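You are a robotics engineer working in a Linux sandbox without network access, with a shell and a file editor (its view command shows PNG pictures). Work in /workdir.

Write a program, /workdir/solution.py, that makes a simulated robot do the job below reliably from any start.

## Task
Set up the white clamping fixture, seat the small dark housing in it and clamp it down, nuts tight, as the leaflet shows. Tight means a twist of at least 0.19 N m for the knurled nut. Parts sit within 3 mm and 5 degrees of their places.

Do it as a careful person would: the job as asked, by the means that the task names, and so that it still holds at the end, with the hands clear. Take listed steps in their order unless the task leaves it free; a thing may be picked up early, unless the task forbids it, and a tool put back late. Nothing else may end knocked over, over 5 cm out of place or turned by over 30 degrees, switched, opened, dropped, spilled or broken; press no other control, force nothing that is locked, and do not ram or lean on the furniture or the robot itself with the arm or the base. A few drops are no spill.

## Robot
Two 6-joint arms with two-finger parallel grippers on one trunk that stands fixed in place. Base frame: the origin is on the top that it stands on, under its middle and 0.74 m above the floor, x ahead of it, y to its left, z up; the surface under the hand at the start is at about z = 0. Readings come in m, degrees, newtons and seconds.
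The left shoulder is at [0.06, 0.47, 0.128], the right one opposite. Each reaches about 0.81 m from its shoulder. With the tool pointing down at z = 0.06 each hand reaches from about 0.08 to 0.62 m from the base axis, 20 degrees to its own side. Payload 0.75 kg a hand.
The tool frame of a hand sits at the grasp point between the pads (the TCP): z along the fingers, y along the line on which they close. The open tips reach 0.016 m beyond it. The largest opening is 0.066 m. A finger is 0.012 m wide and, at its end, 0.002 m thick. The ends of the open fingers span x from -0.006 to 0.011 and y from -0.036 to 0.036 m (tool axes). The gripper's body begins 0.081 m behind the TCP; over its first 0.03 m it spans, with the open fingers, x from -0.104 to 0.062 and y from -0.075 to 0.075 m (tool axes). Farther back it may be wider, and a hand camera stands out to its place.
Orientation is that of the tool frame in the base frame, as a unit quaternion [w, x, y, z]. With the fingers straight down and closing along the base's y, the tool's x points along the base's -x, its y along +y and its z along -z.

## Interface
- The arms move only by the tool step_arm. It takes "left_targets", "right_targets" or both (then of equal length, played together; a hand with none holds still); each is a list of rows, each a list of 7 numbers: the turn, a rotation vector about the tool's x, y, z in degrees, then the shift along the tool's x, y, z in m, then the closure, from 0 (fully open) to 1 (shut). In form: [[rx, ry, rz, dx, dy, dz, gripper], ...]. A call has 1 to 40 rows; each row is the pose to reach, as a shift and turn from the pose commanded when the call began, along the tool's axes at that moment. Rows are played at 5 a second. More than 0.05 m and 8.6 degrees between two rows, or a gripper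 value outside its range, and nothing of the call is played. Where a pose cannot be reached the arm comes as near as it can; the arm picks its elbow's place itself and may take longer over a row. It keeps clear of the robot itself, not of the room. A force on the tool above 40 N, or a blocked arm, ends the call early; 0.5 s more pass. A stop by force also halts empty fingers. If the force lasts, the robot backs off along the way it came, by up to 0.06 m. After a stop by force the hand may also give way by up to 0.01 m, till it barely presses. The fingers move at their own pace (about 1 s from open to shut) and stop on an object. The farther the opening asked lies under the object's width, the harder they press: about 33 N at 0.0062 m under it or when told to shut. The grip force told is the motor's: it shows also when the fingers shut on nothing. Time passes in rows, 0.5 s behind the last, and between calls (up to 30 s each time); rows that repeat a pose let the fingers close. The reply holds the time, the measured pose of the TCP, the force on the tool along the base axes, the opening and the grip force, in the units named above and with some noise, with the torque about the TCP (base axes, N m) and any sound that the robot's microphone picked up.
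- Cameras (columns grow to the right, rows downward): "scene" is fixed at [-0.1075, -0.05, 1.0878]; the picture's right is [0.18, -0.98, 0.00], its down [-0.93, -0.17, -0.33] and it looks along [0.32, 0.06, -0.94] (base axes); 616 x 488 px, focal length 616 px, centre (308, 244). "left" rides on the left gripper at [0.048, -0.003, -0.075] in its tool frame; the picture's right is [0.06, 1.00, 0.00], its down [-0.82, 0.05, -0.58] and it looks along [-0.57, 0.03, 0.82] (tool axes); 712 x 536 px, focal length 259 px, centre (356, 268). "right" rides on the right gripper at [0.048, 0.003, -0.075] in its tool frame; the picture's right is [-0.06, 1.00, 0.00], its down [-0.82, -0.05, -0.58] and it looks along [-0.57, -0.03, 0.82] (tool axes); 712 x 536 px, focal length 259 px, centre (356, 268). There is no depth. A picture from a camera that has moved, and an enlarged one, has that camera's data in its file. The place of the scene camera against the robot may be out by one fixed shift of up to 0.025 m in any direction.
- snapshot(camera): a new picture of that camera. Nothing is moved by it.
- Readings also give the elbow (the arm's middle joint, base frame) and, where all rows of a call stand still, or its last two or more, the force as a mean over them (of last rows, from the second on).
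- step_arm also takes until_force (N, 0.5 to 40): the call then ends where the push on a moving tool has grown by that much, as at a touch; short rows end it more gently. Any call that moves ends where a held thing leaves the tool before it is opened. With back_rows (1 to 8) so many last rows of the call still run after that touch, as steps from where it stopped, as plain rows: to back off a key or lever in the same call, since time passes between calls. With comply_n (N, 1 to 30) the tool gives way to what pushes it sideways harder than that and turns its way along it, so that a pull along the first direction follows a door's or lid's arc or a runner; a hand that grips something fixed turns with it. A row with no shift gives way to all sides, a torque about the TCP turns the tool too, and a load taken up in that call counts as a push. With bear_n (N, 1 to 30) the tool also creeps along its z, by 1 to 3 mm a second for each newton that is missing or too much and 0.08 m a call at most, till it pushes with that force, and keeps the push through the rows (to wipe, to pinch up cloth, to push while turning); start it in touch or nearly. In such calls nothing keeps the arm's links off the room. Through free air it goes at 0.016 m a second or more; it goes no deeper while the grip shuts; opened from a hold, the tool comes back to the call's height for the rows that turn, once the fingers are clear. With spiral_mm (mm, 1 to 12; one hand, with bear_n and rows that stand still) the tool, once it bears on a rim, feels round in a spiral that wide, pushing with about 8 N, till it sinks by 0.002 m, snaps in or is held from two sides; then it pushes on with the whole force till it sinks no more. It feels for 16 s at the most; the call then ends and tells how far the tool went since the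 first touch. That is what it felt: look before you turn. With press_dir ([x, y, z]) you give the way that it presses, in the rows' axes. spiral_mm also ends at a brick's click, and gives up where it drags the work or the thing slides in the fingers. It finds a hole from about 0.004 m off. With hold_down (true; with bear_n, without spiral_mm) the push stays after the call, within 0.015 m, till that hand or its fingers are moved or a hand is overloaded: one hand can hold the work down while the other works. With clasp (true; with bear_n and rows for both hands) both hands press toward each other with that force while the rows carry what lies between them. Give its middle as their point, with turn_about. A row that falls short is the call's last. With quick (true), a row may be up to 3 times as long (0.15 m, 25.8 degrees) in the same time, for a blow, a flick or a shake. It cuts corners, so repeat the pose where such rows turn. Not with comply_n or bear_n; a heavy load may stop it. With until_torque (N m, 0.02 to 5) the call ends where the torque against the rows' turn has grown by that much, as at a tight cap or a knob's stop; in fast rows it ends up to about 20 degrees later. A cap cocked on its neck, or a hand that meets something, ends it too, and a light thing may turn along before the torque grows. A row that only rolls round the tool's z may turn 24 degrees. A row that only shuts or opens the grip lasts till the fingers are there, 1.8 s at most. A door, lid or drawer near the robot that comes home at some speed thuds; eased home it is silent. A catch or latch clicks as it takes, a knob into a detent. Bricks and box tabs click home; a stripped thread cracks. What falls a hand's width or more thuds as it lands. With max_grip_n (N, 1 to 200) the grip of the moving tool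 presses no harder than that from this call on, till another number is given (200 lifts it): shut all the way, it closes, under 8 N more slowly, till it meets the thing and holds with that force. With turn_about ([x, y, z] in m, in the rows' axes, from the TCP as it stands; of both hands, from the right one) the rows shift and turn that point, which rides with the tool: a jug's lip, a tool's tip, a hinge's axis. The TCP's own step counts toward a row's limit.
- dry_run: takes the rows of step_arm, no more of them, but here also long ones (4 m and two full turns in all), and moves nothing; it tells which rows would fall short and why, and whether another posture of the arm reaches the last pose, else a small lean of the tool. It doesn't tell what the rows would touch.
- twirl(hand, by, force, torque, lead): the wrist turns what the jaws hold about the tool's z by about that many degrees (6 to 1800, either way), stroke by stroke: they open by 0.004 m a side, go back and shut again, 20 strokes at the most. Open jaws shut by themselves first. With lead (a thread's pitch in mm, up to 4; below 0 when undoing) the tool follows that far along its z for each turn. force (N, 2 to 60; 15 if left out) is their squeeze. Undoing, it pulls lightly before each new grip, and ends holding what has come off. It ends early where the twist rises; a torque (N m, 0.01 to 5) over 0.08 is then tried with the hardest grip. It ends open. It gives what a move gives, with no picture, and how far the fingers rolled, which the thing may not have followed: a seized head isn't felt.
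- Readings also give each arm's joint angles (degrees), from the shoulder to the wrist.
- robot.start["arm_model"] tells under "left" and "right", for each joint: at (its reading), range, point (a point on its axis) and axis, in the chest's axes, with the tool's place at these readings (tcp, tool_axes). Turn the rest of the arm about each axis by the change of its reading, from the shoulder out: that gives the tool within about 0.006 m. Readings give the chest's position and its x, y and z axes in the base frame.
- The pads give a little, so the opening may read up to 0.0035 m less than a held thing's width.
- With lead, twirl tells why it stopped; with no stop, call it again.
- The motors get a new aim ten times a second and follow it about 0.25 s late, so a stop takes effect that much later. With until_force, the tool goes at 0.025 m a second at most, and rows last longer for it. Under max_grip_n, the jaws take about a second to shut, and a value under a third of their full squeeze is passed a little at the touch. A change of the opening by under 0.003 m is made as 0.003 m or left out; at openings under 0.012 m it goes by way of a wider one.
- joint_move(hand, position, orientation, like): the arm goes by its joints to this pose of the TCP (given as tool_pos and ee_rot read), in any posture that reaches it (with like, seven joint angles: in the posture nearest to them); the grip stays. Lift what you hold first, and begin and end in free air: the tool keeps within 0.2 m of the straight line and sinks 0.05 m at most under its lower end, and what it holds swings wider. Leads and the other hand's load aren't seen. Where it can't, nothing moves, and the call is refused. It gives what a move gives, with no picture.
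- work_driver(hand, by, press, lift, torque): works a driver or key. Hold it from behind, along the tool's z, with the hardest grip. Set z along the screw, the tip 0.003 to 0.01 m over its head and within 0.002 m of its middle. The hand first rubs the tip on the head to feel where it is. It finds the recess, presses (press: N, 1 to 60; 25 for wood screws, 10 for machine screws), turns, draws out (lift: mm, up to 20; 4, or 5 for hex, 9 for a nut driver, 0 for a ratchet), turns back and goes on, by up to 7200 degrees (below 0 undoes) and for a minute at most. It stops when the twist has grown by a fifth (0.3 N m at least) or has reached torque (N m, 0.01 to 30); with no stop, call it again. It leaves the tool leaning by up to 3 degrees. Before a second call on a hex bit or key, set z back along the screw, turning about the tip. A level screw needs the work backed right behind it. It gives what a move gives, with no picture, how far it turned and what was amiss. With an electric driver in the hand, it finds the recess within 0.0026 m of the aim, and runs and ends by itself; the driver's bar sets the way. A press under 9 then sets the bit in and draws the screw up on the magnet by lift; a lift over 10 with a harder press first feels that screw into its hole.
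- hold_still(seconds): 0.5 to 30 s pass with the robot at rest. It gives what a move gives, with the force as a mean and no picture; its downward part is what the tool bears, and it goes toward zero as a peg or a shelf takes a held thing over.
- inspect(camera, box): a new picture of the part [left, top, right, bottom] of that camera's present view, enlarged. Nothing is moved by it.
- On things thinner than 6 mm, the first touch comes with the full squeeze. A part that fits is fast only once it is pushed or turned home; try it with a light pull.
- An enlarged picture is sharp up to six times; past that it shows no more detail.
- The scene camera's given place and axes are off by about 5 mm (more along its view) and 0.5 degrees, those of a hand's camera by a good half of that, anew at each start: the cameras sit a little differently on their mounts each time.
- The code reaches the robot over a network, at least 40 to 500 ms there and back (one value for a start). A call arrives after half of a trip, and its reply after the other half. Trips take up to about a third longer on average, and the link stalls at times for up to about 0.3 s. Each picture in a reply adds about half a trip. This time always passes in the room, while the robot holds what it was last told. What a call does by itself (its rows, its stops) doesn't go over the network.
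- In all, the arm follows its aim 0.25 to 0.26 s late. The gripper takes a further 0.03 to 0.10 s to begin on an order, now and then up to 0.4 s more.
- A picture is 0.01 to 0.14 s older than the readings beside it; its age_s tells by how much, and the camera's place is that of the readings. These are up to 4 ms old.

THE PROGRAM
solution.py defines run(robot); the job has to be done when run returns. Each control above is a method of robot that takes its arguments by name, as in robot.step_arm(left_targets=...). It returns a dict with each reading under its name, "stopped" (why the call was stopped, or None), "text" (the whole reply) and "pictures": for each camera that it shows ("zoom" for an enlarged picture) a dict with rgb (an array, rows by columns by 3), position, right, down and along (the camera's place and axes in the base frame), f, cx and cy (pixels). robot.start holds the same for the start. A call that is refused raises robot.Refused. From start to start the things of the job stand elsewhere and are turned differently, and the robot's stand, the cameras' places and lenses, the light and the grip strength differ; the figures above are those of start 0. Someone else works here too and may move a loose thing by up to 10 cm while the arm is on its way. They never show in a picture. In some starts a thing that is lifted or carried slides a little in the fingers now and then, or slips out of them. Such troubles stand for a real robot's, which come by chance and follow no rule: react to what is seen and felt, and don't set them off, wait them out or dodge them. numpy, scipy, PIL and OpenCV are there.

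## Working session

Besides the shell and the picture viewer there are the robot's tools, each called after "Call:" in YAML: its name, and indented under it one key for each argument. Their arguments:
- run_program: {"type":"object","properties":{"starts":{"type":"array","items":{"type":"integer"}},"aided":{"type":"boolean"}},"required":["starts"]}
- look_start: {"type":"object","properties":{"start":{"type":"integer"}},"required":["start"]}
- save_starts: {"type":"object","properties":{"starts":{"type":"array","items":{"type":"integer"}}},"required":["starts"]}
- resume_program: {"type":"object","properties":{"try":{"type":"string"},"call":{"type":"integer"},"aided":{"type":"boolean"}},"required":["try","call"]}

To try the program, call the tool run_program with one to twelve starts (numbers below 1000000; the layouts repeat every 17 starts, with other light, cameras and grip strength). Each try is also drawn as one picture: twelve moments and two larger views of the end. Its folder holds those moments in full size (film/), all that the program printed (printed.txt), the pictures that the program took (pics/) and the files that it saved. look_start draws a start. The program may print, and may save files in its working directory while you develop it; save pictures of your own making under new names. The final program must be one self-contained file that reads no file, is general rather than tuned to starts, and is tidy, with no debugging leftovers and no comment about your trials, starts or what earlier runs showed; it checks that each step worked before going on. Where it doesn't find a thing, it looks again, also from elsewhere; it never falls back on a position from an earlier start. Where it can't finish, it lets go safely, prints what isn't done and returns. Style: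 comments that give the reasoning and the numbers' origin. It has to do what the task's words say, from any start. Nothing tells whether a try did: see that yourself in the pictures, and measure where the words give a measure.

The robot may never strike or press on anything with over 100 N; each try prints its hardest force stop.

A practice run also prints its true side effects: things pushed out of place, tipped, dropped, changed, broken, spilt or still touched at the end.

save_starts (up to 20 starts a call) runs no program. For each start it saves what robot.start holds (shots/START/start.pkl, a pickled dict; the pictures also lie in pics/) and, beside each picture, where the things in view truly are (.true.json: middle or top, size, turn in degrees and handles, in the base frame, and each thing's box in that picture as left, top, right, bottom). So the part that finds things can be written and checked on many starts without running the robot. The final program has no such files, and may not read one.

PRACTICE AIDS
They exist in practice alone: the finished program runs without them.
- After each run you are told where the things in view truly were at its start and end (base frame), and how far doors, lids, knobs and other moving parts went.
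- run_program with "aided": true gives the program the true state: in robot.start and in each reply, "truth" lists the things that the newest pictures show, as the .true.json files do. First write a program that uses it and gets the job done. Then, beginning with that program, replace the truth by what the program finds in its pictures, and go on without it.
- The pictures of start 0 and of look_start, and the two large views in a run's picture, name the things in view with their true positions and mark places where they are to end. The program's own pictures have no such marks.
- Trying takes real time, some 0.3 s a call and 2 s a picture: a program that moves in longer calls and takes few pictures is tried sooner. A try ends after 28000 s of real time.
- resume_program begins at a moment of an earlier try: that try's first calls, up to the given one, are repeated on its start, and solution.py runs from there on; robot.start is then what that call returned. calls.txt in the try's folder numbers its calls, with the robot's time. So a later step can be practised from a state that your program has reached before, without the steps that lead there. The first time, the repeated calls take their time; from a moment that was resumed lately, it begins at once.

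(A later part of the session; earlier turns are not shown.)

View /workdir/tmp/m0.png

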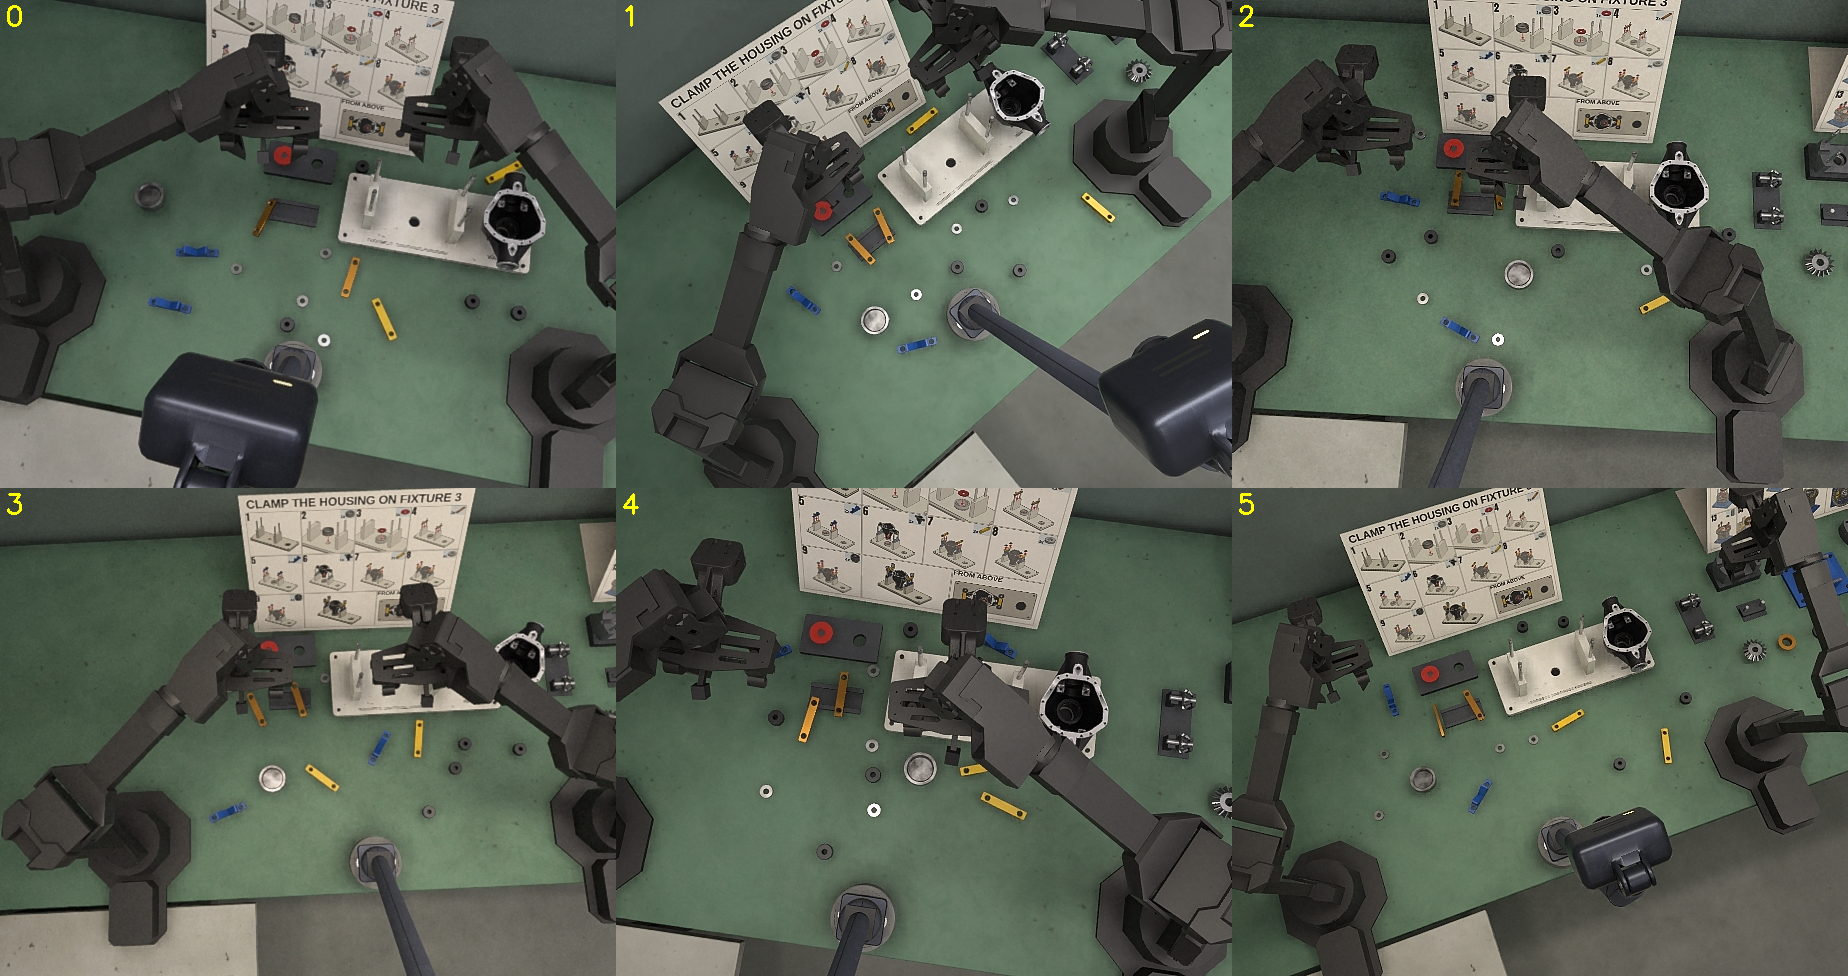

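View /workdir/tmp/m1.png

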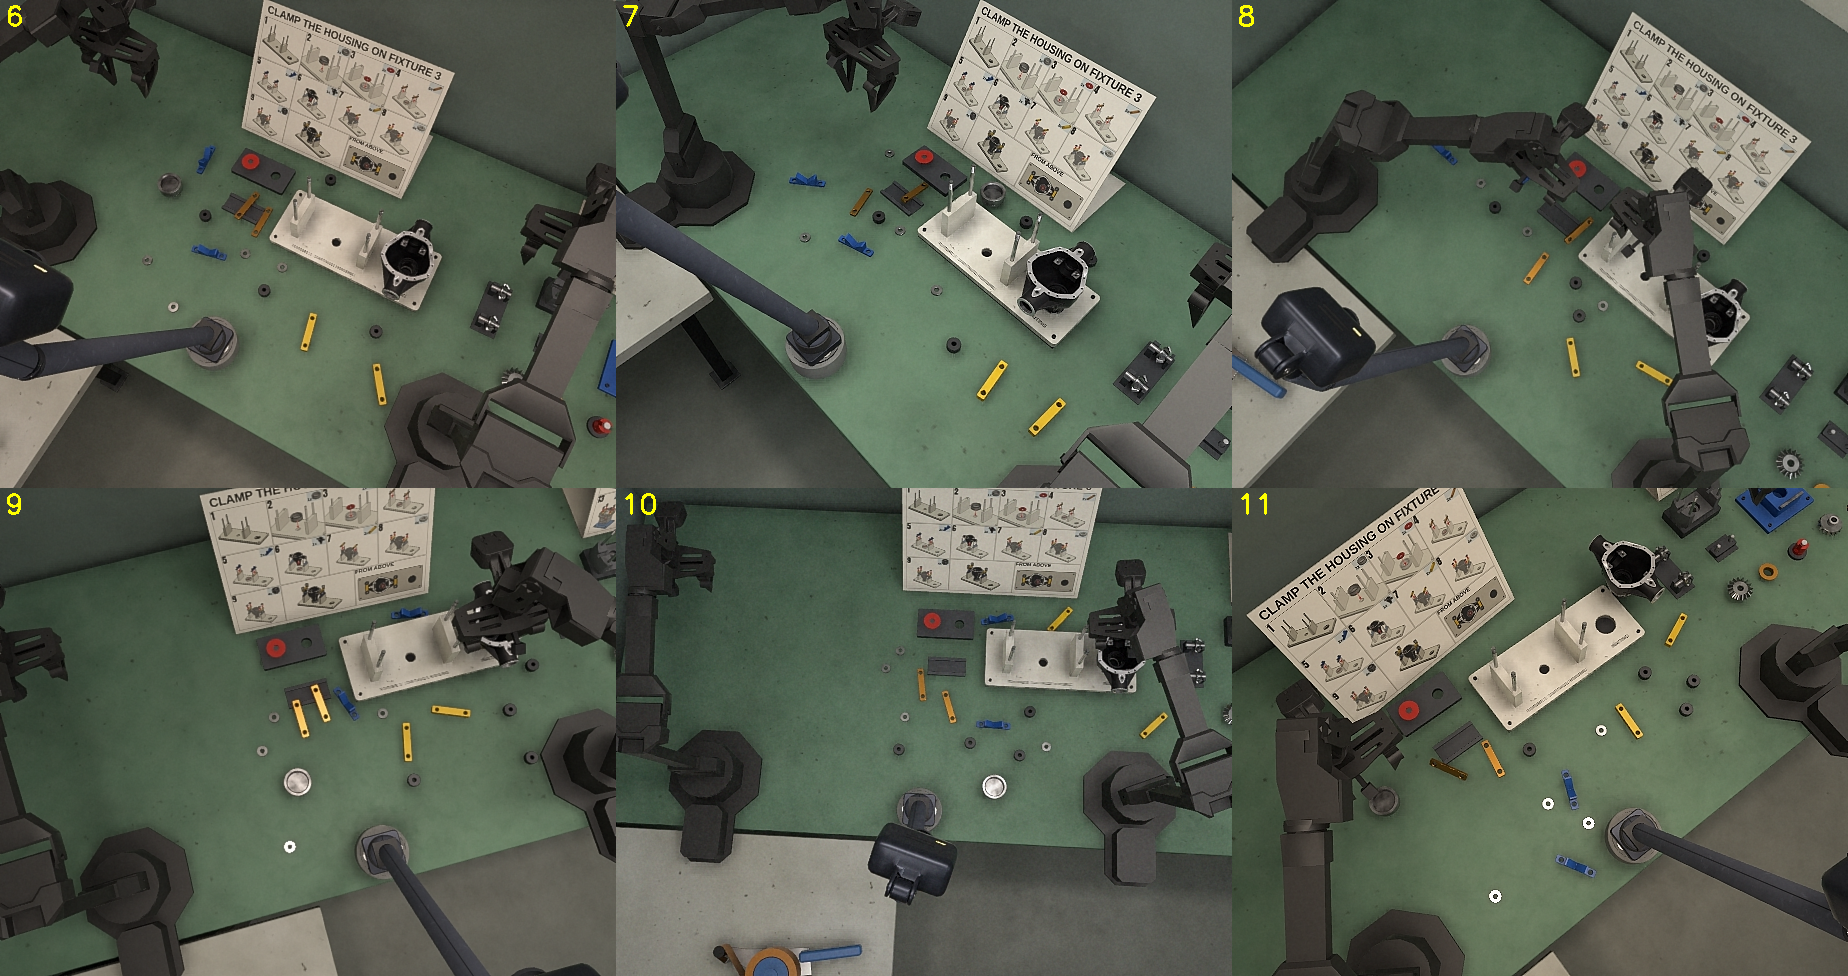

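View /workdir/tmp/m2.png

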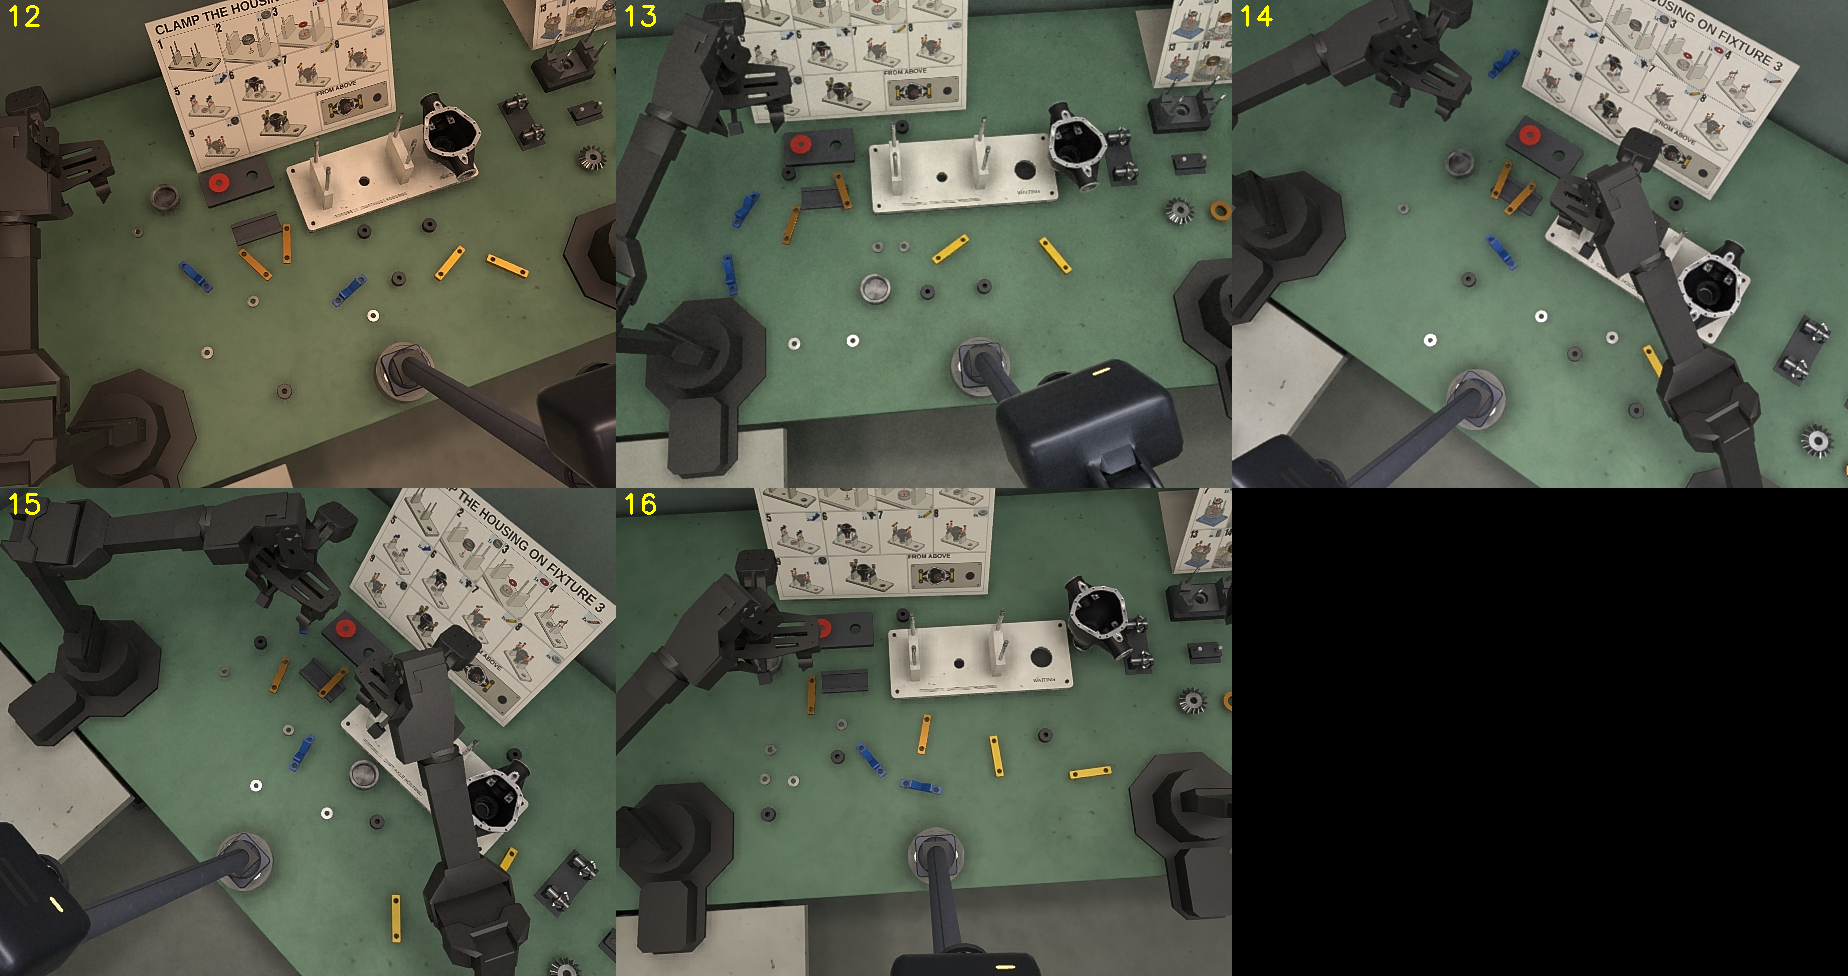

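```bash
cd /workdir; cat > solution.py <<'E'
import numpy as np
def run(robot):
    print(robot.start.keys())
    print([m for m in dir(robot) if not m.startswith('_')])
    for box in ([310,0,550,230],[345,0,465,100],[430,40,550,150],[320,50,440,160],[400,100,520,230],[310,80,430,200],[295,150,495,350],[295,155,395,255],[400,230,500,330],[230,130,360,260]):
        r=robot.inspect(camera='scene',box=box)
        print(r['text'], {k:(v.shape if k=='rgb' else v) for k,v in r['pictures']['zoom'].items()})
E
```

```text
(no output)
```

Call:
run_program:
  starts: [7]
  aided: true

```text
start 7: the program ran to its end; ended at 4 s after 10 calls; force stops 0; side effects: none; picture: runs/003_start7/film.png
truly, at the start (base frame, m): locating cup middle [0.482, 0.022, 0.015], turned -147.0 degrees; nose pad middle [0.45, 0.195, 0.024], turned -90.0 degrees; small axle housing middle [0.359, -0.222, 0.068], turned 0.0 degrees; brass packing piece middle [0.372, 0.144, 0.01], turned -85.0 degrees; vee saddle middle [0.195, 0.128, 0.012], turned -164.0 degrees; clamp bar middle [0.197, -0.354, 0.006], turned 88.0 degrees; brass packing piece middle [0.277, 0.207, 0.003], turned -69.0 degrees; vee saddle middle [0.229, 0.329, 0.012], turned -142.0 degrees; clamp bar middle [0.179, -0.249, 0.006], turned -81.0 degrees; thick washer middle [0.416, 0.271, 0.003], turned -176.0 degrees; thick washer middle [0.285, 0.095, 0.003], turned -128.0 degrees; thick washer middle [0.239, -0.055, 0.003], turned -90.0 degrees; thick washer middle [0.135, 0.215, 0.003], turned -30.0 degrees; knurled nut middle [0.48, -0.072, 0.01], turned -136.0 degrees; knurled nut middle [0.498, -0.218, 0.01], turned 105.0 degrees; knurled nut middle [0.177, -0.16, 0.01], turned 43.0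 degrees
truly, at the end (base frame, m): locating cup middle [0.482, 0.022, 0.015], turned -147.0 degrees; nose pad middle [0.45, 0.195, 0.024], turned -90.0 degrees; small axle housing middle [0.359, -0.222, 0.068], turned 0.0 degrees; brass packing piece middle [0.372, 0.144, 0.01], turned -85.0 degrees; vee saddle middle [0.195, 0.128, 0.012], turned -164.0 degrees; clamp bar middle [0.197, -0.354, 0.006], turned 88.0 degrees; brass packing piece middle [0.277, 0.207, 0.003], turned -69.0 degrees; vee saddle middle [0.229, 0.329, 0.012], turned -142.0 degrees; clamp bar middle [0.179, -0.249, 0.006], turned -81.0 degrees; thick washer middle [0.416, 0.271, 0.003], turned -176.0 degrees; thick washer middle [0.285, 0.095, 0.003], turned -128.0 degrees; thick washer middle [0.239, -0.055, 0.003], turned -90.0 degrees; thick washer middle [0.135, 0.215, 0.003], turned -30.0 degrees; knurled nut middle [0.48, -0.072, 0.01], turned -136.0 degrees; knurled nut middle [0.498, -0.218, 0.01], turned 105.0 degrees; knurled nut middle [0.177, -0.16, 0.01], turned 43.0 degrees
, 'cy': 1190.7, 'age_s': 0.116, 'rgb': (488, 616, 3)}
4.44 times; it has an f, cx and cy of its own {'position': array([-0.1455, -0.4334,  0.9339]), 'right': array([ 0.7117, -0.7025,  0.    ]), 'down': array([-0.5727, -0.5803, -0.579 ]), 'along': array([ 0.4067,  0.4121, -0.8153]), 'f': 2531.5, 'cx': -499.4, 'cy': 905.0, 'age_s': 0.109, 'rgb': (488, 616, 3)}
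4.44 times; it has an f, cx and cy of its own {'position': array([-0.1455, -0.4334,  0.9339]), 'right': array([ 0.7117, -0.7025,  0.    ]), 'down': array([-0.5727, -0.5803, -0.579 ]), 'along': array([ 0.4067,  0.4121, -0.8153]), 'f': 2531.5, 'cx': -11.4, 'cy': 860.7, 'age_s': 0.073, 'rgb': (488, 616, 3)}
3.75 times; it has an f, cx and cy of its own {'position': array([-0.1455, -0.4334,  0.9339]), 'right': array([ 0.7117, -0.7025,  0.    ]), 'down': array([-0.5727, -0.5803, -0.579 ]), 'along': array([ 0.4067,  0.4121, -0.8153]), 'f': 2142.1, 'cx': -262.6, 'cy': 540.6, 'age_s': 0.083, 'rgb': (488, 616, 3)}
4.07 times; it has an f, cx and cy of its own {'position': array([-0.1455, -0.4334,  0.9339]), 'right': array([ 0.7117, -0.7025,  0.    ]), 'down': array([-0.5727, -0.5803, -0.579 ]), 'along': array([ 0.4067,  0.4121, -0.8153]), 'f': 2320.6, 'cx': 55.9, 'cy': 666.9, 'age_s': 0.103, 'rgb': (488, 616, 3)}
2.44 times; it has an f, cx and cy of its own {'position': array([-0.1455, -0.4334,  0.9339]), 'right': array([ 0.7117, -0.7025,  0.    ]), 'down': array([-0.5727, -0.5803, -0.579 ]), 'along': array([ 0.4067,  0.4121, -0.8153]), 'f': 1392.3, 'cx': 95.7, 'cy': 229.4, 'age_s': 0.106, 'rgb': (488, 616, 3)}
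4.88 times; it has an f, cx and cy of its own {'position': array([-0.1455, -0.4334,  0.9339]), 'right': array([ 0.7117, -0.7025,  0.    ]), 'down': array([-0.5727, -0.5803, -0.579 ]), 'along': array([ 0.4067,  0.4121, -0.8153]), 'f': 2784.7, 'cx': 127.4, 'cy': 434.3, 'age_s': 0.059, 'rgb': (488, 616, 3)}
4.88 times; it has an f, cx and cy of its own {'position': array([-0.1455, -0.4334,  0.9339]), 'right': array([ 0.7117, -0.7025,  0.    ]), 'down': array([-0.5727, -0.5803, -0.579 ]), 'along': array([ 0.4067,  0.4121, -0.8153]), 'f': 2784.7, 'cx': -385.0, 'cy': 68.3, 'age_s': 0.1, 'rgb': (488, 616, 3)}
3.75 times; it has an f, cx and cy of its own {'position': array([-0.1455, -0.4334,  0.9339]), 'right': array([ 0.7117, -0.7025,  0.    ]), 'down': array([-0.5727, -0.5803, -0.579 ]), 'along': array([ 0.4067,  0.4121, -0.8153]), 'f': 2142.1, 'cx': 356.8, 'cy': 427.9, 'age_s': 0.113, 'rgb': (488, 616, 3)}
```

```bash
cd /workdir; ls -R runs/003_start7; head -c 1200 runs/003_start7/printed.txt; cat runs/003_start7/calls.txt; cat > tmp/tile.py <<'E'
import sys, cv2, numpy as np
# tile.py out cols scale files...
out,cols,scale=sys.argv[1],int(sys.argv[2]),float(sys.argv[3])
ims=[cv2.imread(f) for f in sys.argv[4:]]
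h=max(i.shape[0] for i in ims); w=max(i.shape[1] for i in ims)
T=[]
for f,i in zip(sys.argv[4:],ims):
    t=np.zeros((h,w,3),np.uint8); t[:i.shape[0],:i.shape[1]]=i
    t=cv2.resize(t,None,fx=scale,fy=scale,interpolation=cv2.INTER_AREA if scale<1 else cv2.INTER_CUBIC)
    cv2.putText(t,f.split('/')[-1][:-4],(4,14),0,0.45,(0,255,255),1)
    T.append(t)
while len(T)%cols: T.append(T[0]*0)
cv2.imwrite(out,np.vstack([np.hstack(T[i:i+cols]) for i in range(0,len(T),cols)]))
E
```

```text
runs/003_start7:
calls.txt
film
film.png
pics
printed.txt
solution.py

runs/003_start7/film:
00_0s.png
01_0s.png
02_0s.png
03_0s.png
04_0s.png
05_0s.png
06_4s.png
07_4s.png
08_4s.png
09_4s.png
10_4s.png
11_4s.png

runs/003_start7/pics:
000_left.json
000_left.png
000_right.json
000_right.png
000_scene.json
000_scene.png
001_zoom.json
001_zoom.png
002_zoom.json
002_zoom.png
003_zoom.json
003_zoom.png
004_zoom.json
004_zoom.png
005_zoom.json
005_zoom.png
006_zoom.json
006_zoom.png
007_zoom.json
007_zoom.png
008_zoom.json
008_zoom.png
009_zoom.json
009_zoom.png
010_zoom.json
010_zoom.png
dict_keys(['stopped', 'text', 'time', 'left_tool_pos', 'left_ee_rot', 'left_contact_force', 'left_moment', 'left_finger_gap', 'left_grasp_force', 'left_joint angles', 'left_elbow', 'right_tool_pos', 'right_ee_rot', 'right_contact_force', 'right_moment', 'right_finger_gap', 'right_grasp_force', 'right_joint angles', 'right_elbow', 'chest position', 'chest axes', 'truth', 'pictures', 'arm_model'])
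['Refused', 'start']
2.12 times; it has an f, cx and cy of its own {'position': array([-0.1455, -0.4334,  0.9339]), 'right': array([ 0.7117, -0.7025,  0.    ]), 'down': array([-0.5727, -0.5803, -0.579 ]), 'along': array([ 0.4067,  0.4121, -0.8153]), 'f': 1210.7, 'cx': 49.1, 'cy': 517.7, 'age_s': 0.106, 'rgb': (488, 616, 3)}
4.88 times; it has an f, cx and cy of its own {'position': array([-0.1455, -0.4334,  0.9339]), 'right': array([ 0.7117, -0.7025,  0.    ]), 'down': array([-0.5727, -0.5803, -0.579 ]), 'along': array([ 0.4067,  0.4121, -0.8153]), 'f': 2784.7, 'cx': -165.4, 'cy': 1190.7, 'age_s': 0.116, 'rgb': (488, 616, 3)}
4.44 times; it has an f, cx and cy of its own {'position': array([-0.1455, -0.4334,  0.9339]), 'right': array([ 0.7117, -0.7025,  0.    ]), 'down': array([-0.5727, -0.1 0.2 s inspect
2 0.6 s inspect
3 1.1 s inspect
4 1.5 s inspect
5 1.9 s inspect
6 2.3 s inspect
7 2.8 s inspect
8 3.2 s inspect
9 3.7 s inspect
10 4.2 s inspect
```

View /workdir/runs/003_start7/film.png

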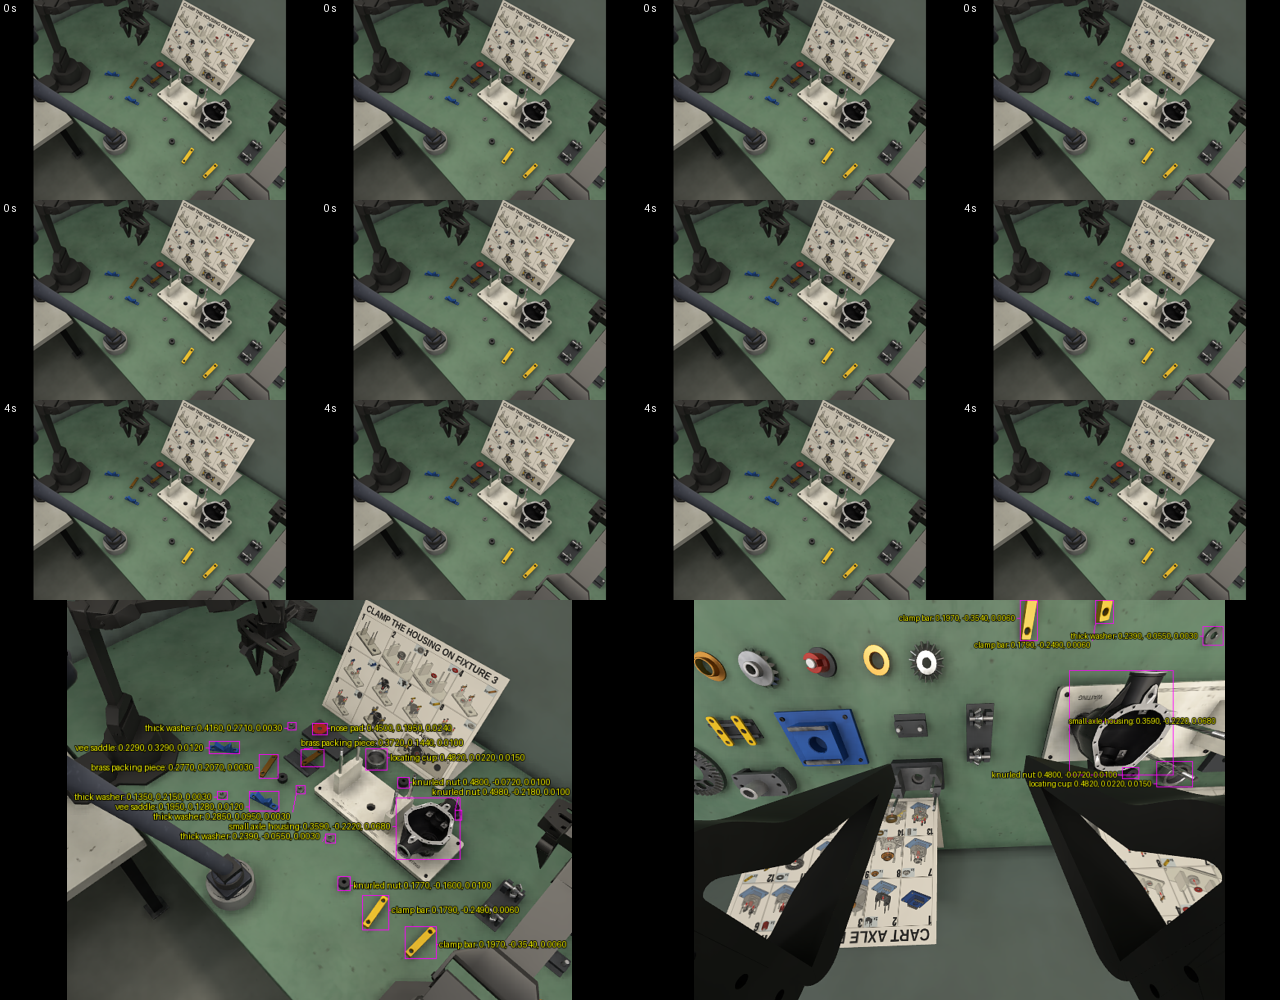

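```bash
cd /workdir; P=runs/003_start7/pics; python3 tmp/tile.py tmp/a.png 3 1 $P/00[1-6]_zoom.png; python3 tmp/tile.py tmp/b.png 2 1.3 $P/00[7-9]_zoom.png $P/010_zoom.png
```

```text
(no output)
```

View /workdir/tmp/a.png

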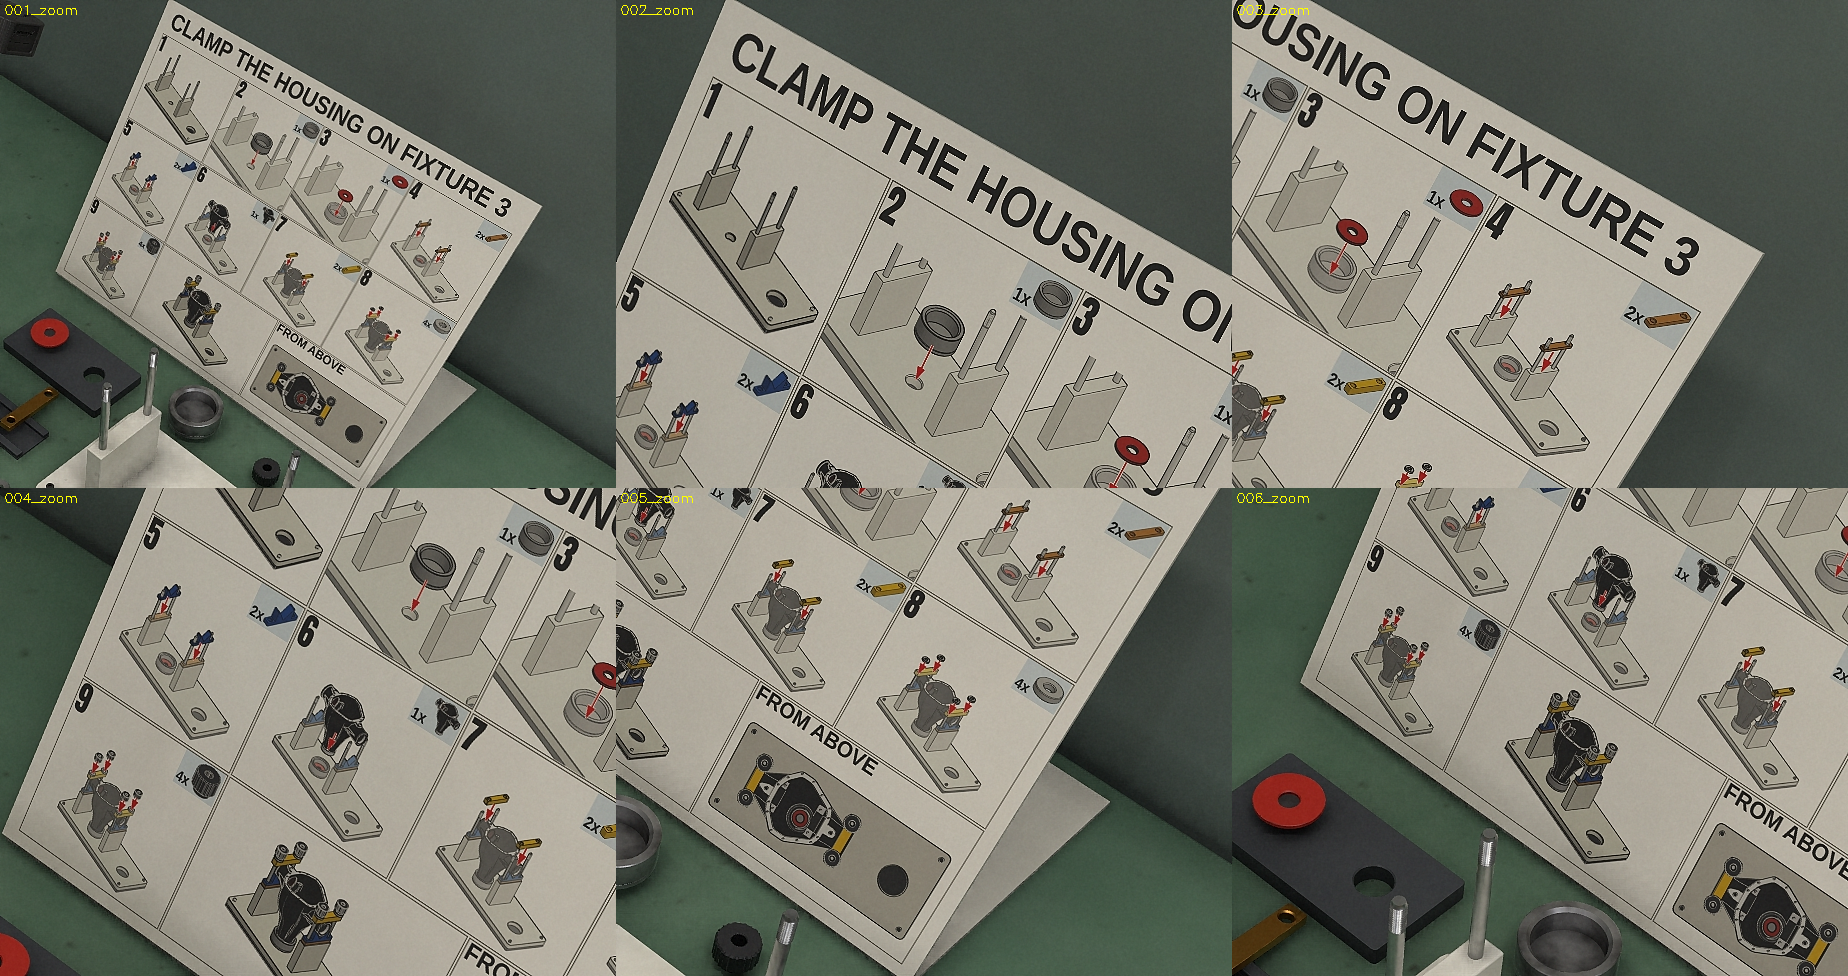

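View /workdir/tmp/b.png

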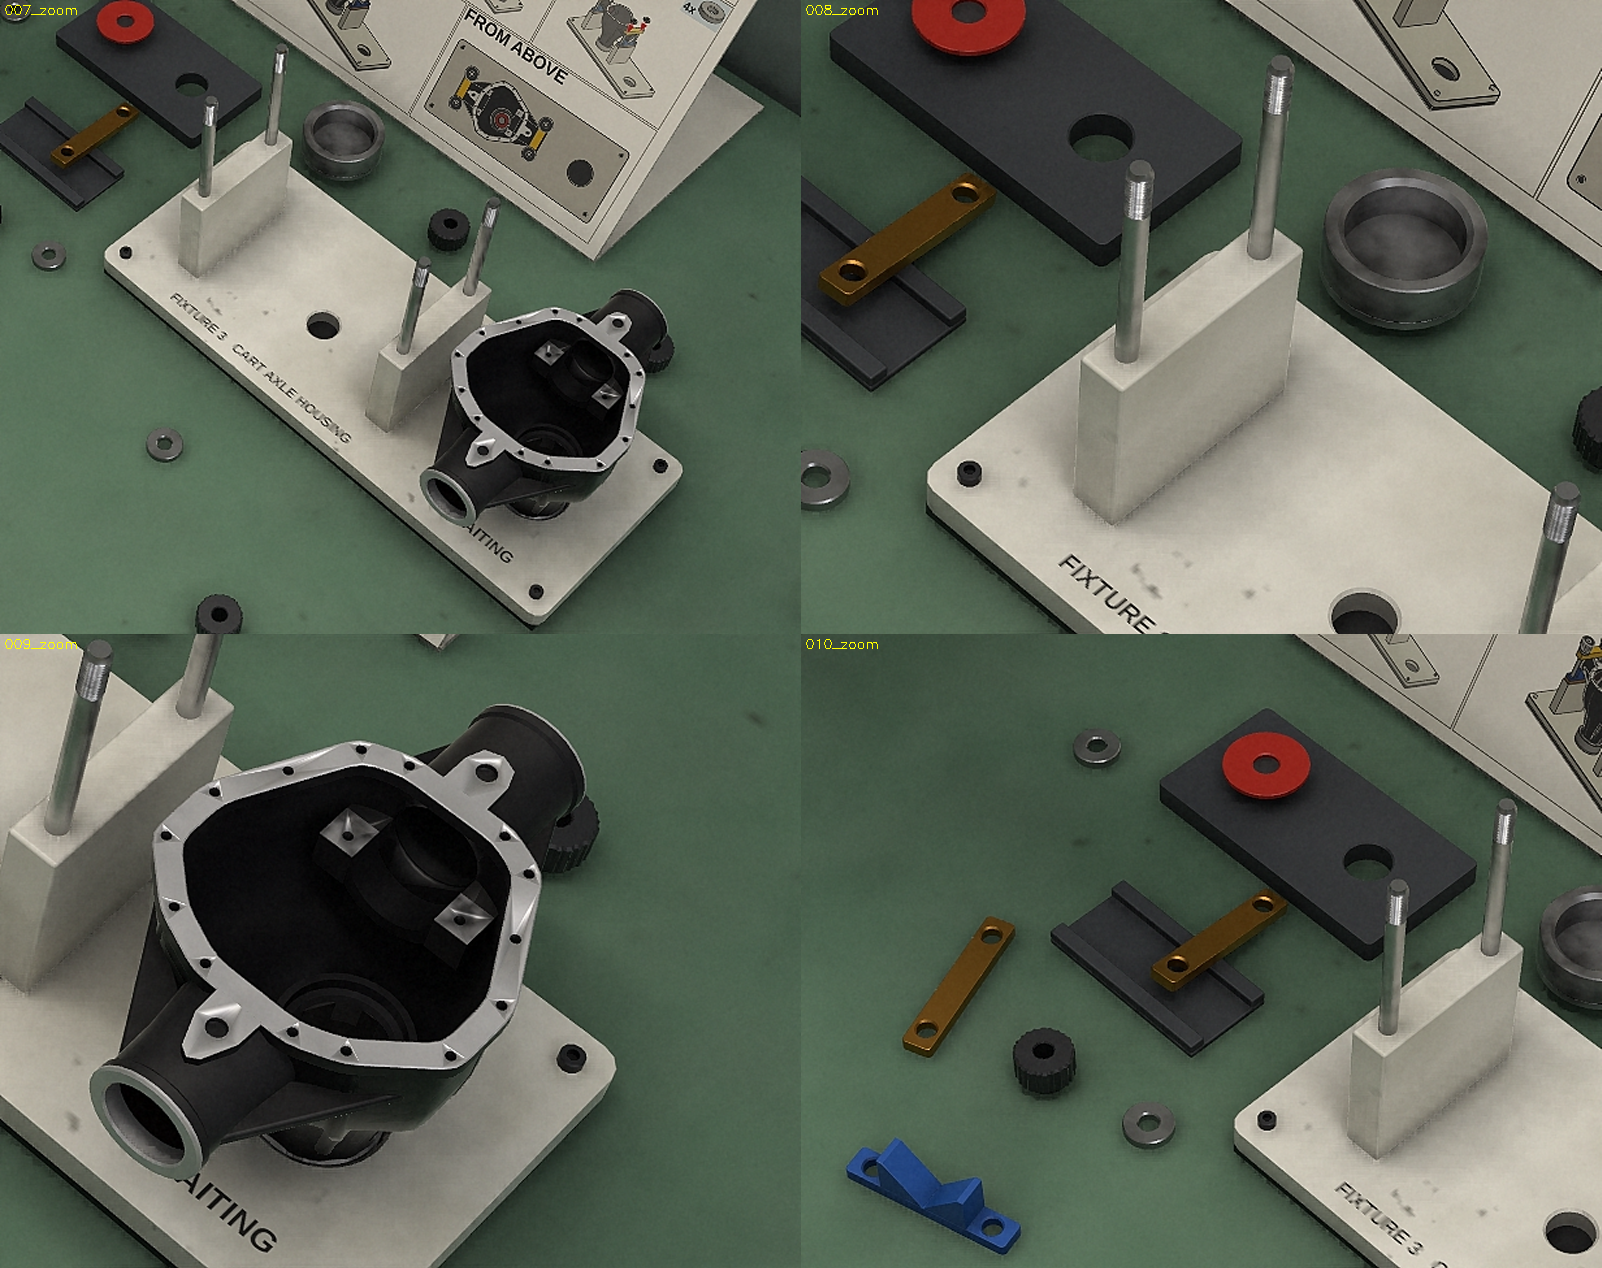

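```bash
cd /workdir; cat > solution.py <<'E'
import numpy as np, time, pickle
def run(robot):
    log=[]
    def call(name,**k):
        t=time.time(); r=getattr(robot,name)(**k)
        print('>>',name,{a:(b if not isinstance(b,list) else b[-1]) for a,b in k.items()},'wall',round(time.time()-t,2),list(r.get('pictures',{}).keys()))
        print(r['text']); log.append((name,k,r)); return r
    print(robot.start['text'])
    call('step_arm',right_targets=[[0,0,0,0,0,0,0]])
    call('step_arm',right_targets=[[0,0,0,0,0.02*i,0,0] for i in range(1,11)])
    call('hold_still',seconds=0.5)
    call('dry_run',right_targets=[[0,0,0,0,0.1,0,0],[0,0,0,0,1.0,0,0]])
    call('step_arm',right_targets=[[0,0,0,0,0.001,0,0]],left_targets=[[0,0,0,0,0.001,0,1]])
    call('snapshot',camera='right')
    call('inspect',camera='right',box=[250,100,450,250])
    r=call('hold_still',seconds=0.5)
    p=list(r['right_tool_pos']); p[1]+=0.02
    call('joint_move',hand='right',position=p,orientation=r['right_ee_rot'])
    call('step_arm',left_targets=[[0,0,0,0,0,0,1]]*2)
    call('inspect',camera='left',box=[250,100,450,250])
    pickle.dump(log,open('log.pkl','wb'))
E
```

```text
(no output)
```

Call:
run_program:
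  starts: [7]
  aided: true

```text
start 7: the program ran to its end; ended at 12 s after 11 calls; force stops 0; side effects: none; picture: runs/004_start7/film.png
truly, at the start (base frame, m): locating cup middle [0.482, 0.022, 0.015], turned -147.0 degrees; nose pad middle [0.45, 0.195, 0.024], turned -90.0 degrees; small axle housing middle [0.359, -0.222, 0.068], turned 0.0 degrees; brass packing piece middle [0.372, 0.144, 0.01], turned -85.0 degrees; vee saddle middle [0.195, 0.128, 0.012], turned -164.0 degrees; clamp bar middle [0.197, -0.354, 0.006], turned 88.0 degrees; brass packing piece middle [0.277, 0.207, 0.003], turned -69.0 degrees; vee saddle middle [0.229, 0.329, 0.012], turned -142.0 degrees; clamp bar middle [0.179, -0.249, 0.006], turned -81.0 degrees; thick washer middle [0.416, 0.271, 0.003], turned -176.0 degrees; thick washer middle [0.285, 0.095, 0.003], turned -128.0 degrees; thick washer middle [0.239, -0.055, 0.003], turned -90.0 degrees; thick washer middle [0.135, 0.215, 0.003], turned -30.0 degrees; knurled nut middle [0.48, -0.072, 0.01], turned -136.0 degrees; knurled nut middle [0.498, -0.218, 0.01], turned 105.0 degrees; knurled nut middle [0.177, -0.16, 0.01], turned 43.0 degrees
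truly, at the end (base frame, m): locating cup middle [0.482, 0.022, 0.015], turned -147.0 degrees; nose pad middle [0.45, 0.195, 0.024], turned -90.0 degrees; small axle housing middle [0.359, -0.222, 0.068], turned 0.0 degrees; brass packing piece middle [0.372, 0.144, 0.01], turned -85.0 degrees; vee saddle middle [0.195, 0.128, 0.012], turned -164.0 degrees; clamp bar middle [0.197, -0.354, 0.006], turned 88.0 degrees; brass packing piece middle [0.277, 0.207, 0.003], turned -69.0 degrees; vee saddle middle [0.229, 0.329, 0.012], turned -142.0 degrees; clamp bar middle [0.179, -0.249, 0.006], turned -81.0 degrees; thick washer middle [0.416, 0.271, 0.003], turned -176.0 degrees; thick washer middle [0.285, 0.095, 0.003], turned -128.0 degrees; thick washer middle [0.239, -0.055, 0.003], turned -90.0 degrees; thick washer middle [0.135, 0.215, 0.003], turned -30.0 degrees; knurled nut middle [0.48, -0.072, 0.01], turned -136.0 degrees; knurled nut middle [0.498, -0.218, 0.01], turned 105.0 degrees; knurled nut middle [0.177, -0.16, 0.01], turned 43.0 degrees
ntact_force: [0.2, -1.1, 0.9]
left_mean force: [0.53, -0.36, 0.49]
left_moment: [0.01, 0.05, 0.0]
left_finger_gap: 0.0
left_grasp_force: 24.4
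left_joint angles: [49.4, 3.4, 0.0, 74.0, -0.1, 103.8, 49.4]
left_elbow: [0.1099, 0.4111, 0.4242]
right_tool_pos: [0.3002, -0.2689, 0.3221]
right_ee_rot: [-0.01, 0.001, 1.0, -0.006]
right_contact_force: [-1.3, -2.6, -2.3]
right_mean force: [-1.51, -1.73, -2.34]
right_moment: [0.04, 0.02, 0.03]
right_finger_gap: 0.066
right_grasp_force: 0.0
right_joint angles: [39.8, -5.3, 0.0, 77.9, 0.2, 108.7, 39.9]
right_elbow: [0.0839, -0.4498, 0.4318]
chest position: [-0.0, -0.0, 0.128]
chest axes: [[1.0, 0.0, 0.0], [0.0, 1.0, 0.0], [0.0, 0.0, 1.0]]
>> joint_move {'hand': 'right', 'position': 0.3221, 'orientation': -0.006} wall 0.67 []
time: 10.1
left_tool_pos: [0.2979, 0.1924, 0.2899]
left_ee_rot: [-0.006, 0.0, 1.0, 0.009]
left_contact_force: [0.8, 0.3, -0.1]
left_moment: [-0.04, -0.02, -0.03]
left_finger_gap: 0.0
left_grasp_force: 24.7
left_joint angles: [49.4, 3.4, 0.0, 74.0, -0.1, 103.8, 49.4]
left_elbow: [0.1099, 0.4111, 0.4242]
right_tool_pos: [0.301, -0.2514, 0.3157]
right_ee_rot: [-0.017, 0.002, 1.0, -0.014]
right_contact_force: [-2.7, -2.8, -2.3]
right_moment: [-0.02, -0.03, 0.04]
right_finger_gap: 0.066
right_grasp_force: 0.0
right_joint angles: [42.1, -2.4, 0.0, 76.0, 0.2, 109.0, 42.3]
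right_elbow: [0.0951, -0.4389, 0.43]
chest position: [-0.0, -0.0, 0.128]
chest axes: [[1.0, 0.0, 0.0], [0.0, 1.0, 0.0], [0.0, 0.0, 1.0]]
>> step_arm {'left_targets': [0, 0, 0, 0, 0, 0, 1]} wall 0.66 []
time: 11.3
left_tool_pos: [0.2979, 0.1924, 0.2898]
left_ee_rot: [-0.006, 0.0, 1.0, 0.009]
left_contact_force: [1.5, -1.1, 0.7]
left_mean force: [0.22, -0.07, 0.41]
left_moment: [0.01, 0.02, -0.05]
left_finger_gap: 0.0
left_grasp_force: 24.2
left_joint angles: [49.4, 3.4, 0.0, 74.0, -0.1, 103.8, 49.4]
left_elbow: [0.1099, 0.4111, 0.4242]
right_tool_pos: [0.3012, -0.2511, 0.3159]
right_ee_rot: [-0.017, 0.002, 1.0, -0.014]
right_contact_force: [-1.5, -2.8, -2.8]
right_mean force: [-1.93, -2.1, -2.57]
right_moment: [0.0, -0.06, 0.05]
right_finger_gap: 0.066
right_grasp_force: 0.0
right_joint angles: [42.1, -2.4, 0.0, 75.9, 0.2, 109.0, 42.3]
right_elbow: [0.0951, -0.4389, 0.43]
left joints allow a turn about the tool's z of: [220.0, -120.0]
chest position: [-0.0, -0.0, 0.128]
chest axes: [[1.0, 0.0, 0.0], [0.0, 1.0, 0.0], [0.0, 0.0, 1.0]]
>> inspect {'camera': 'left', 'box': 250} wall 1.26 ['zoom']
3.56 times; it has an f, cx and cy of its own
```

```bash
cd /workdir; d=$(ls -d runs/* | tail -1); ls $d $d/pics; cat $d/printed.txt | grep -v '^left_\|^chest'; cat $d/calls.txt
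```

```text
runs/004_start7:
calls.txt
film
film.png
log.pkl
pics
printed.txt
solution.py

runs/004_start7/pics:
000_left.json
000_left.png
000_right.json
000_right.png
000_scene.json
000_scene.png
007_right.json
007_right.png
008_zoom.json
008_zoom.png
013_zoom.json
013_zoom.png
time: 0.0
right_tool_pos: [0.3001, -0.469, 0.324]
right_ee_rot: [-0.009, 0.0, 1.0, -0.001]
right_contact_force: [0.5, 0.7, -1.1]
right_moment: [-0.01, 0.0, 0.04]
right_finger_gap: 0.066
right_grasp_force: 0.1
right_joint angles: [0.3, -19.1, 0.0, 91.1, -0.1, 109.0, 0.2]
right_elbow: [0.0179, -0.47, 0.4311]
>> step_arm {'right_targets': [0, 0, 0, 0, 0, 0, 0]} wall 0.72 []
time: 0.9
right_tool_pos: [0.2999, -0.469, 0.324]
right_ee_rot: [-0.01, 0.0, 1.0, -0.001]
right_contact_force: [-0.1, 0.6, -0.7]
right_mean force: [-0.52, -0.08, -0.53]
right_moment: [0.02, -0.06, 0.02]
right_finger_gap: 0.066
right_grasp_force: 0.2
right_joint angles: [0.3, -19.1, 0.0, 91.1, -0.1, 109.1, 0.2]
right_elbow: [0.0179, -0.47, 0.4311]
right joints allow a turn about the tool's z of: [170.0, -170.0]
>> step_arm {'right_targets': [0, 0, 0, 0, 0.2, 0, 0]} wall 2.15 []
time: 3.7
right_tool_pos: [0.2995, -0.2702, 0.3213]
right_ee_rot: [-0.01, 0.0, 1.0, -0.007]
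right_contact_force: [-2.8, -1.6, -1.9]
right_moment: [0.01, -0.02, 0.05]
right_finger_gap: 0.066
right_grasp_force: 0.1
right_joint angles: [39.7, -5.5, 0.0, 78.4, 0.2, 108.7, 39.7]
right_elbow: [0.083, -0.451, 0.4321]
right joints allow a turn about the tool's z of: [130.0, -210.0]
>> hold_still {'seconds': 0.5} wall 0.9 []
time: 5.0
right_tool_pos: [0.2998, -0.2698, 0.3218]
right_ee_rot: [-0.011, 0.0, 1.0, -0.006]
right_contact_force: [-2.1, -2.8, -1.7]
right_mean force: [-1.85, -2.17, -2.79]
right_moment: [0.07, -0.03, 0.07]
right_finger_gap: 0.066
right_grasp_force: 0.1
right_joint angles: [39.7, -5.4, 0.0, 78.2, 0.2, 108.7, 39.8]
right_elbow: [0.0839, -0.4498, 0.4318]
>> dry_run {'right_targets': [0, 0, 0, 0, 1.0, 0, 0]} wall 0.41 []
right hand would fall short: row 2 (row 2: joint 5 at its end (1 is at the shoulder); short by 0.817 m and 0.0 degrees; no clear posture reaches the last pose from here)
>> step_arm {'right_targets': [0, 0, 0, 0, 0.001, 0, 0], 'left_targets': [0, 0, 0, 0, 0.001, 0, 1]} wall 1.35 []
time: 6.8
right_tool_pos: [0.3002, -0.2691, 0.3218]
right_ee_rot: [-0.011, 0.001, 1.0, -0.006]
right_contact_force: [-2.0, -2.8, -1.7]
right_moment: [0.05, -0.02, 0.05]
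right_finger_gap: 0.066
right_grasp_force: 0.1
right_joint angles: [39.8, -5.3, 0.0, 78.0, 0.2, 108.7, 39.9]
right_elbow: [0.0839, -0.4498, 0.4318]
left joints allow a turn about the tool's z of: [220.0, -120.0]
right joints allow a turn about the tool's z of: [130.0, -210.0]
>> snapshot {'camera': 'right'} wall 1.01 ['right']
taken
>> inspect {'camera': 'right', 'box': 250} wall 1.01 ['zoom']
3.56 times; it has an f, cx and cy of its own
>> hold_still {'seconds': 0.5} wall 0.81 []
time: 9.0
right_tool_pos: [0.3002, -0.2689, 0.3221]
right_ee_rot: [-0.01, 0.001, 1.0, -0.006]
right_contact_force: [-1.3, -2.6, -2.3]
right_mean force: [-1.51, -1.73, -2.34]
right_moment: [0.04, 0.02, 0.03]
right_finger_gap: 0.066
right_grasp_force: 0.0
right_joint angles: [39.8, -5.3, 0.0, 77.9, 0.2, 108.7, 39.9]
right_elbow: [0.0839, -0.4498, 0.4318]
>> joint_move {'hand': 'right', 'position': 0.3221, 'orientation': -0.006} wall 0.67 []
time: 10.1
right_tool_pos: [0.301, -0.2514, 0.3157]
right_ee_rot: [-0.017, 0.002, 1.0, -0.014]
right_contact_force: [-2.7, -2.8, -2.3]
right_moment: [-0.02, -0.03, 0.04]
right_finger_gap: 0.066
right_grasp_force: 0.0
right_joint angles: [42.1, -2.4, 0.0, 76.0, 0.2, 109.0, 42.3]
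right_elbow: [0.0951, -0.4389, 0.43]
>> step_arm {'left_targets': [0, 0, 0, 0, 0, 0, 1]} wall 0.66 []
time: 11.3
right_tool_pos: [0.3012, -0.2511, 0.3159]
right_ee_rot: [-0.017, 0.002, 1.0, -0.014]
right_contact_force: [-1.5, -2.8, -2.8]
right_mean force: [-1.93, -2.1, -2.57]
right_moment: [0.0, -0.06, 0.05]
right_finger_gap: 0.066
right_grasp_force: 0.0
right_joint angles: [42.1, -2.4, 0.0, 75.9, 0.2, 109.0, 42.3]
right_elbow: [0.0951, -0.4389, 0.43]
left joints allow a turn about the tool's z of: [220.0, -120.0]
>> inspect {'camera': 'left', 'box': 250} wall 1.26 ['zoom']
3.56 times; it has an f, cx and cy of its own
1 0.9 s step_arm
2 3.7 s step_arm
3 5.0 s hold_still
4 5.3 s dry_run
5 6.8 s step_arm
6 7.1 s snapshot
7 7.5 s inspect
8 9.0 s hold_still
9 10.1 s joint_move
10 11.3 s step_arm
11 11.5 s inspect
```

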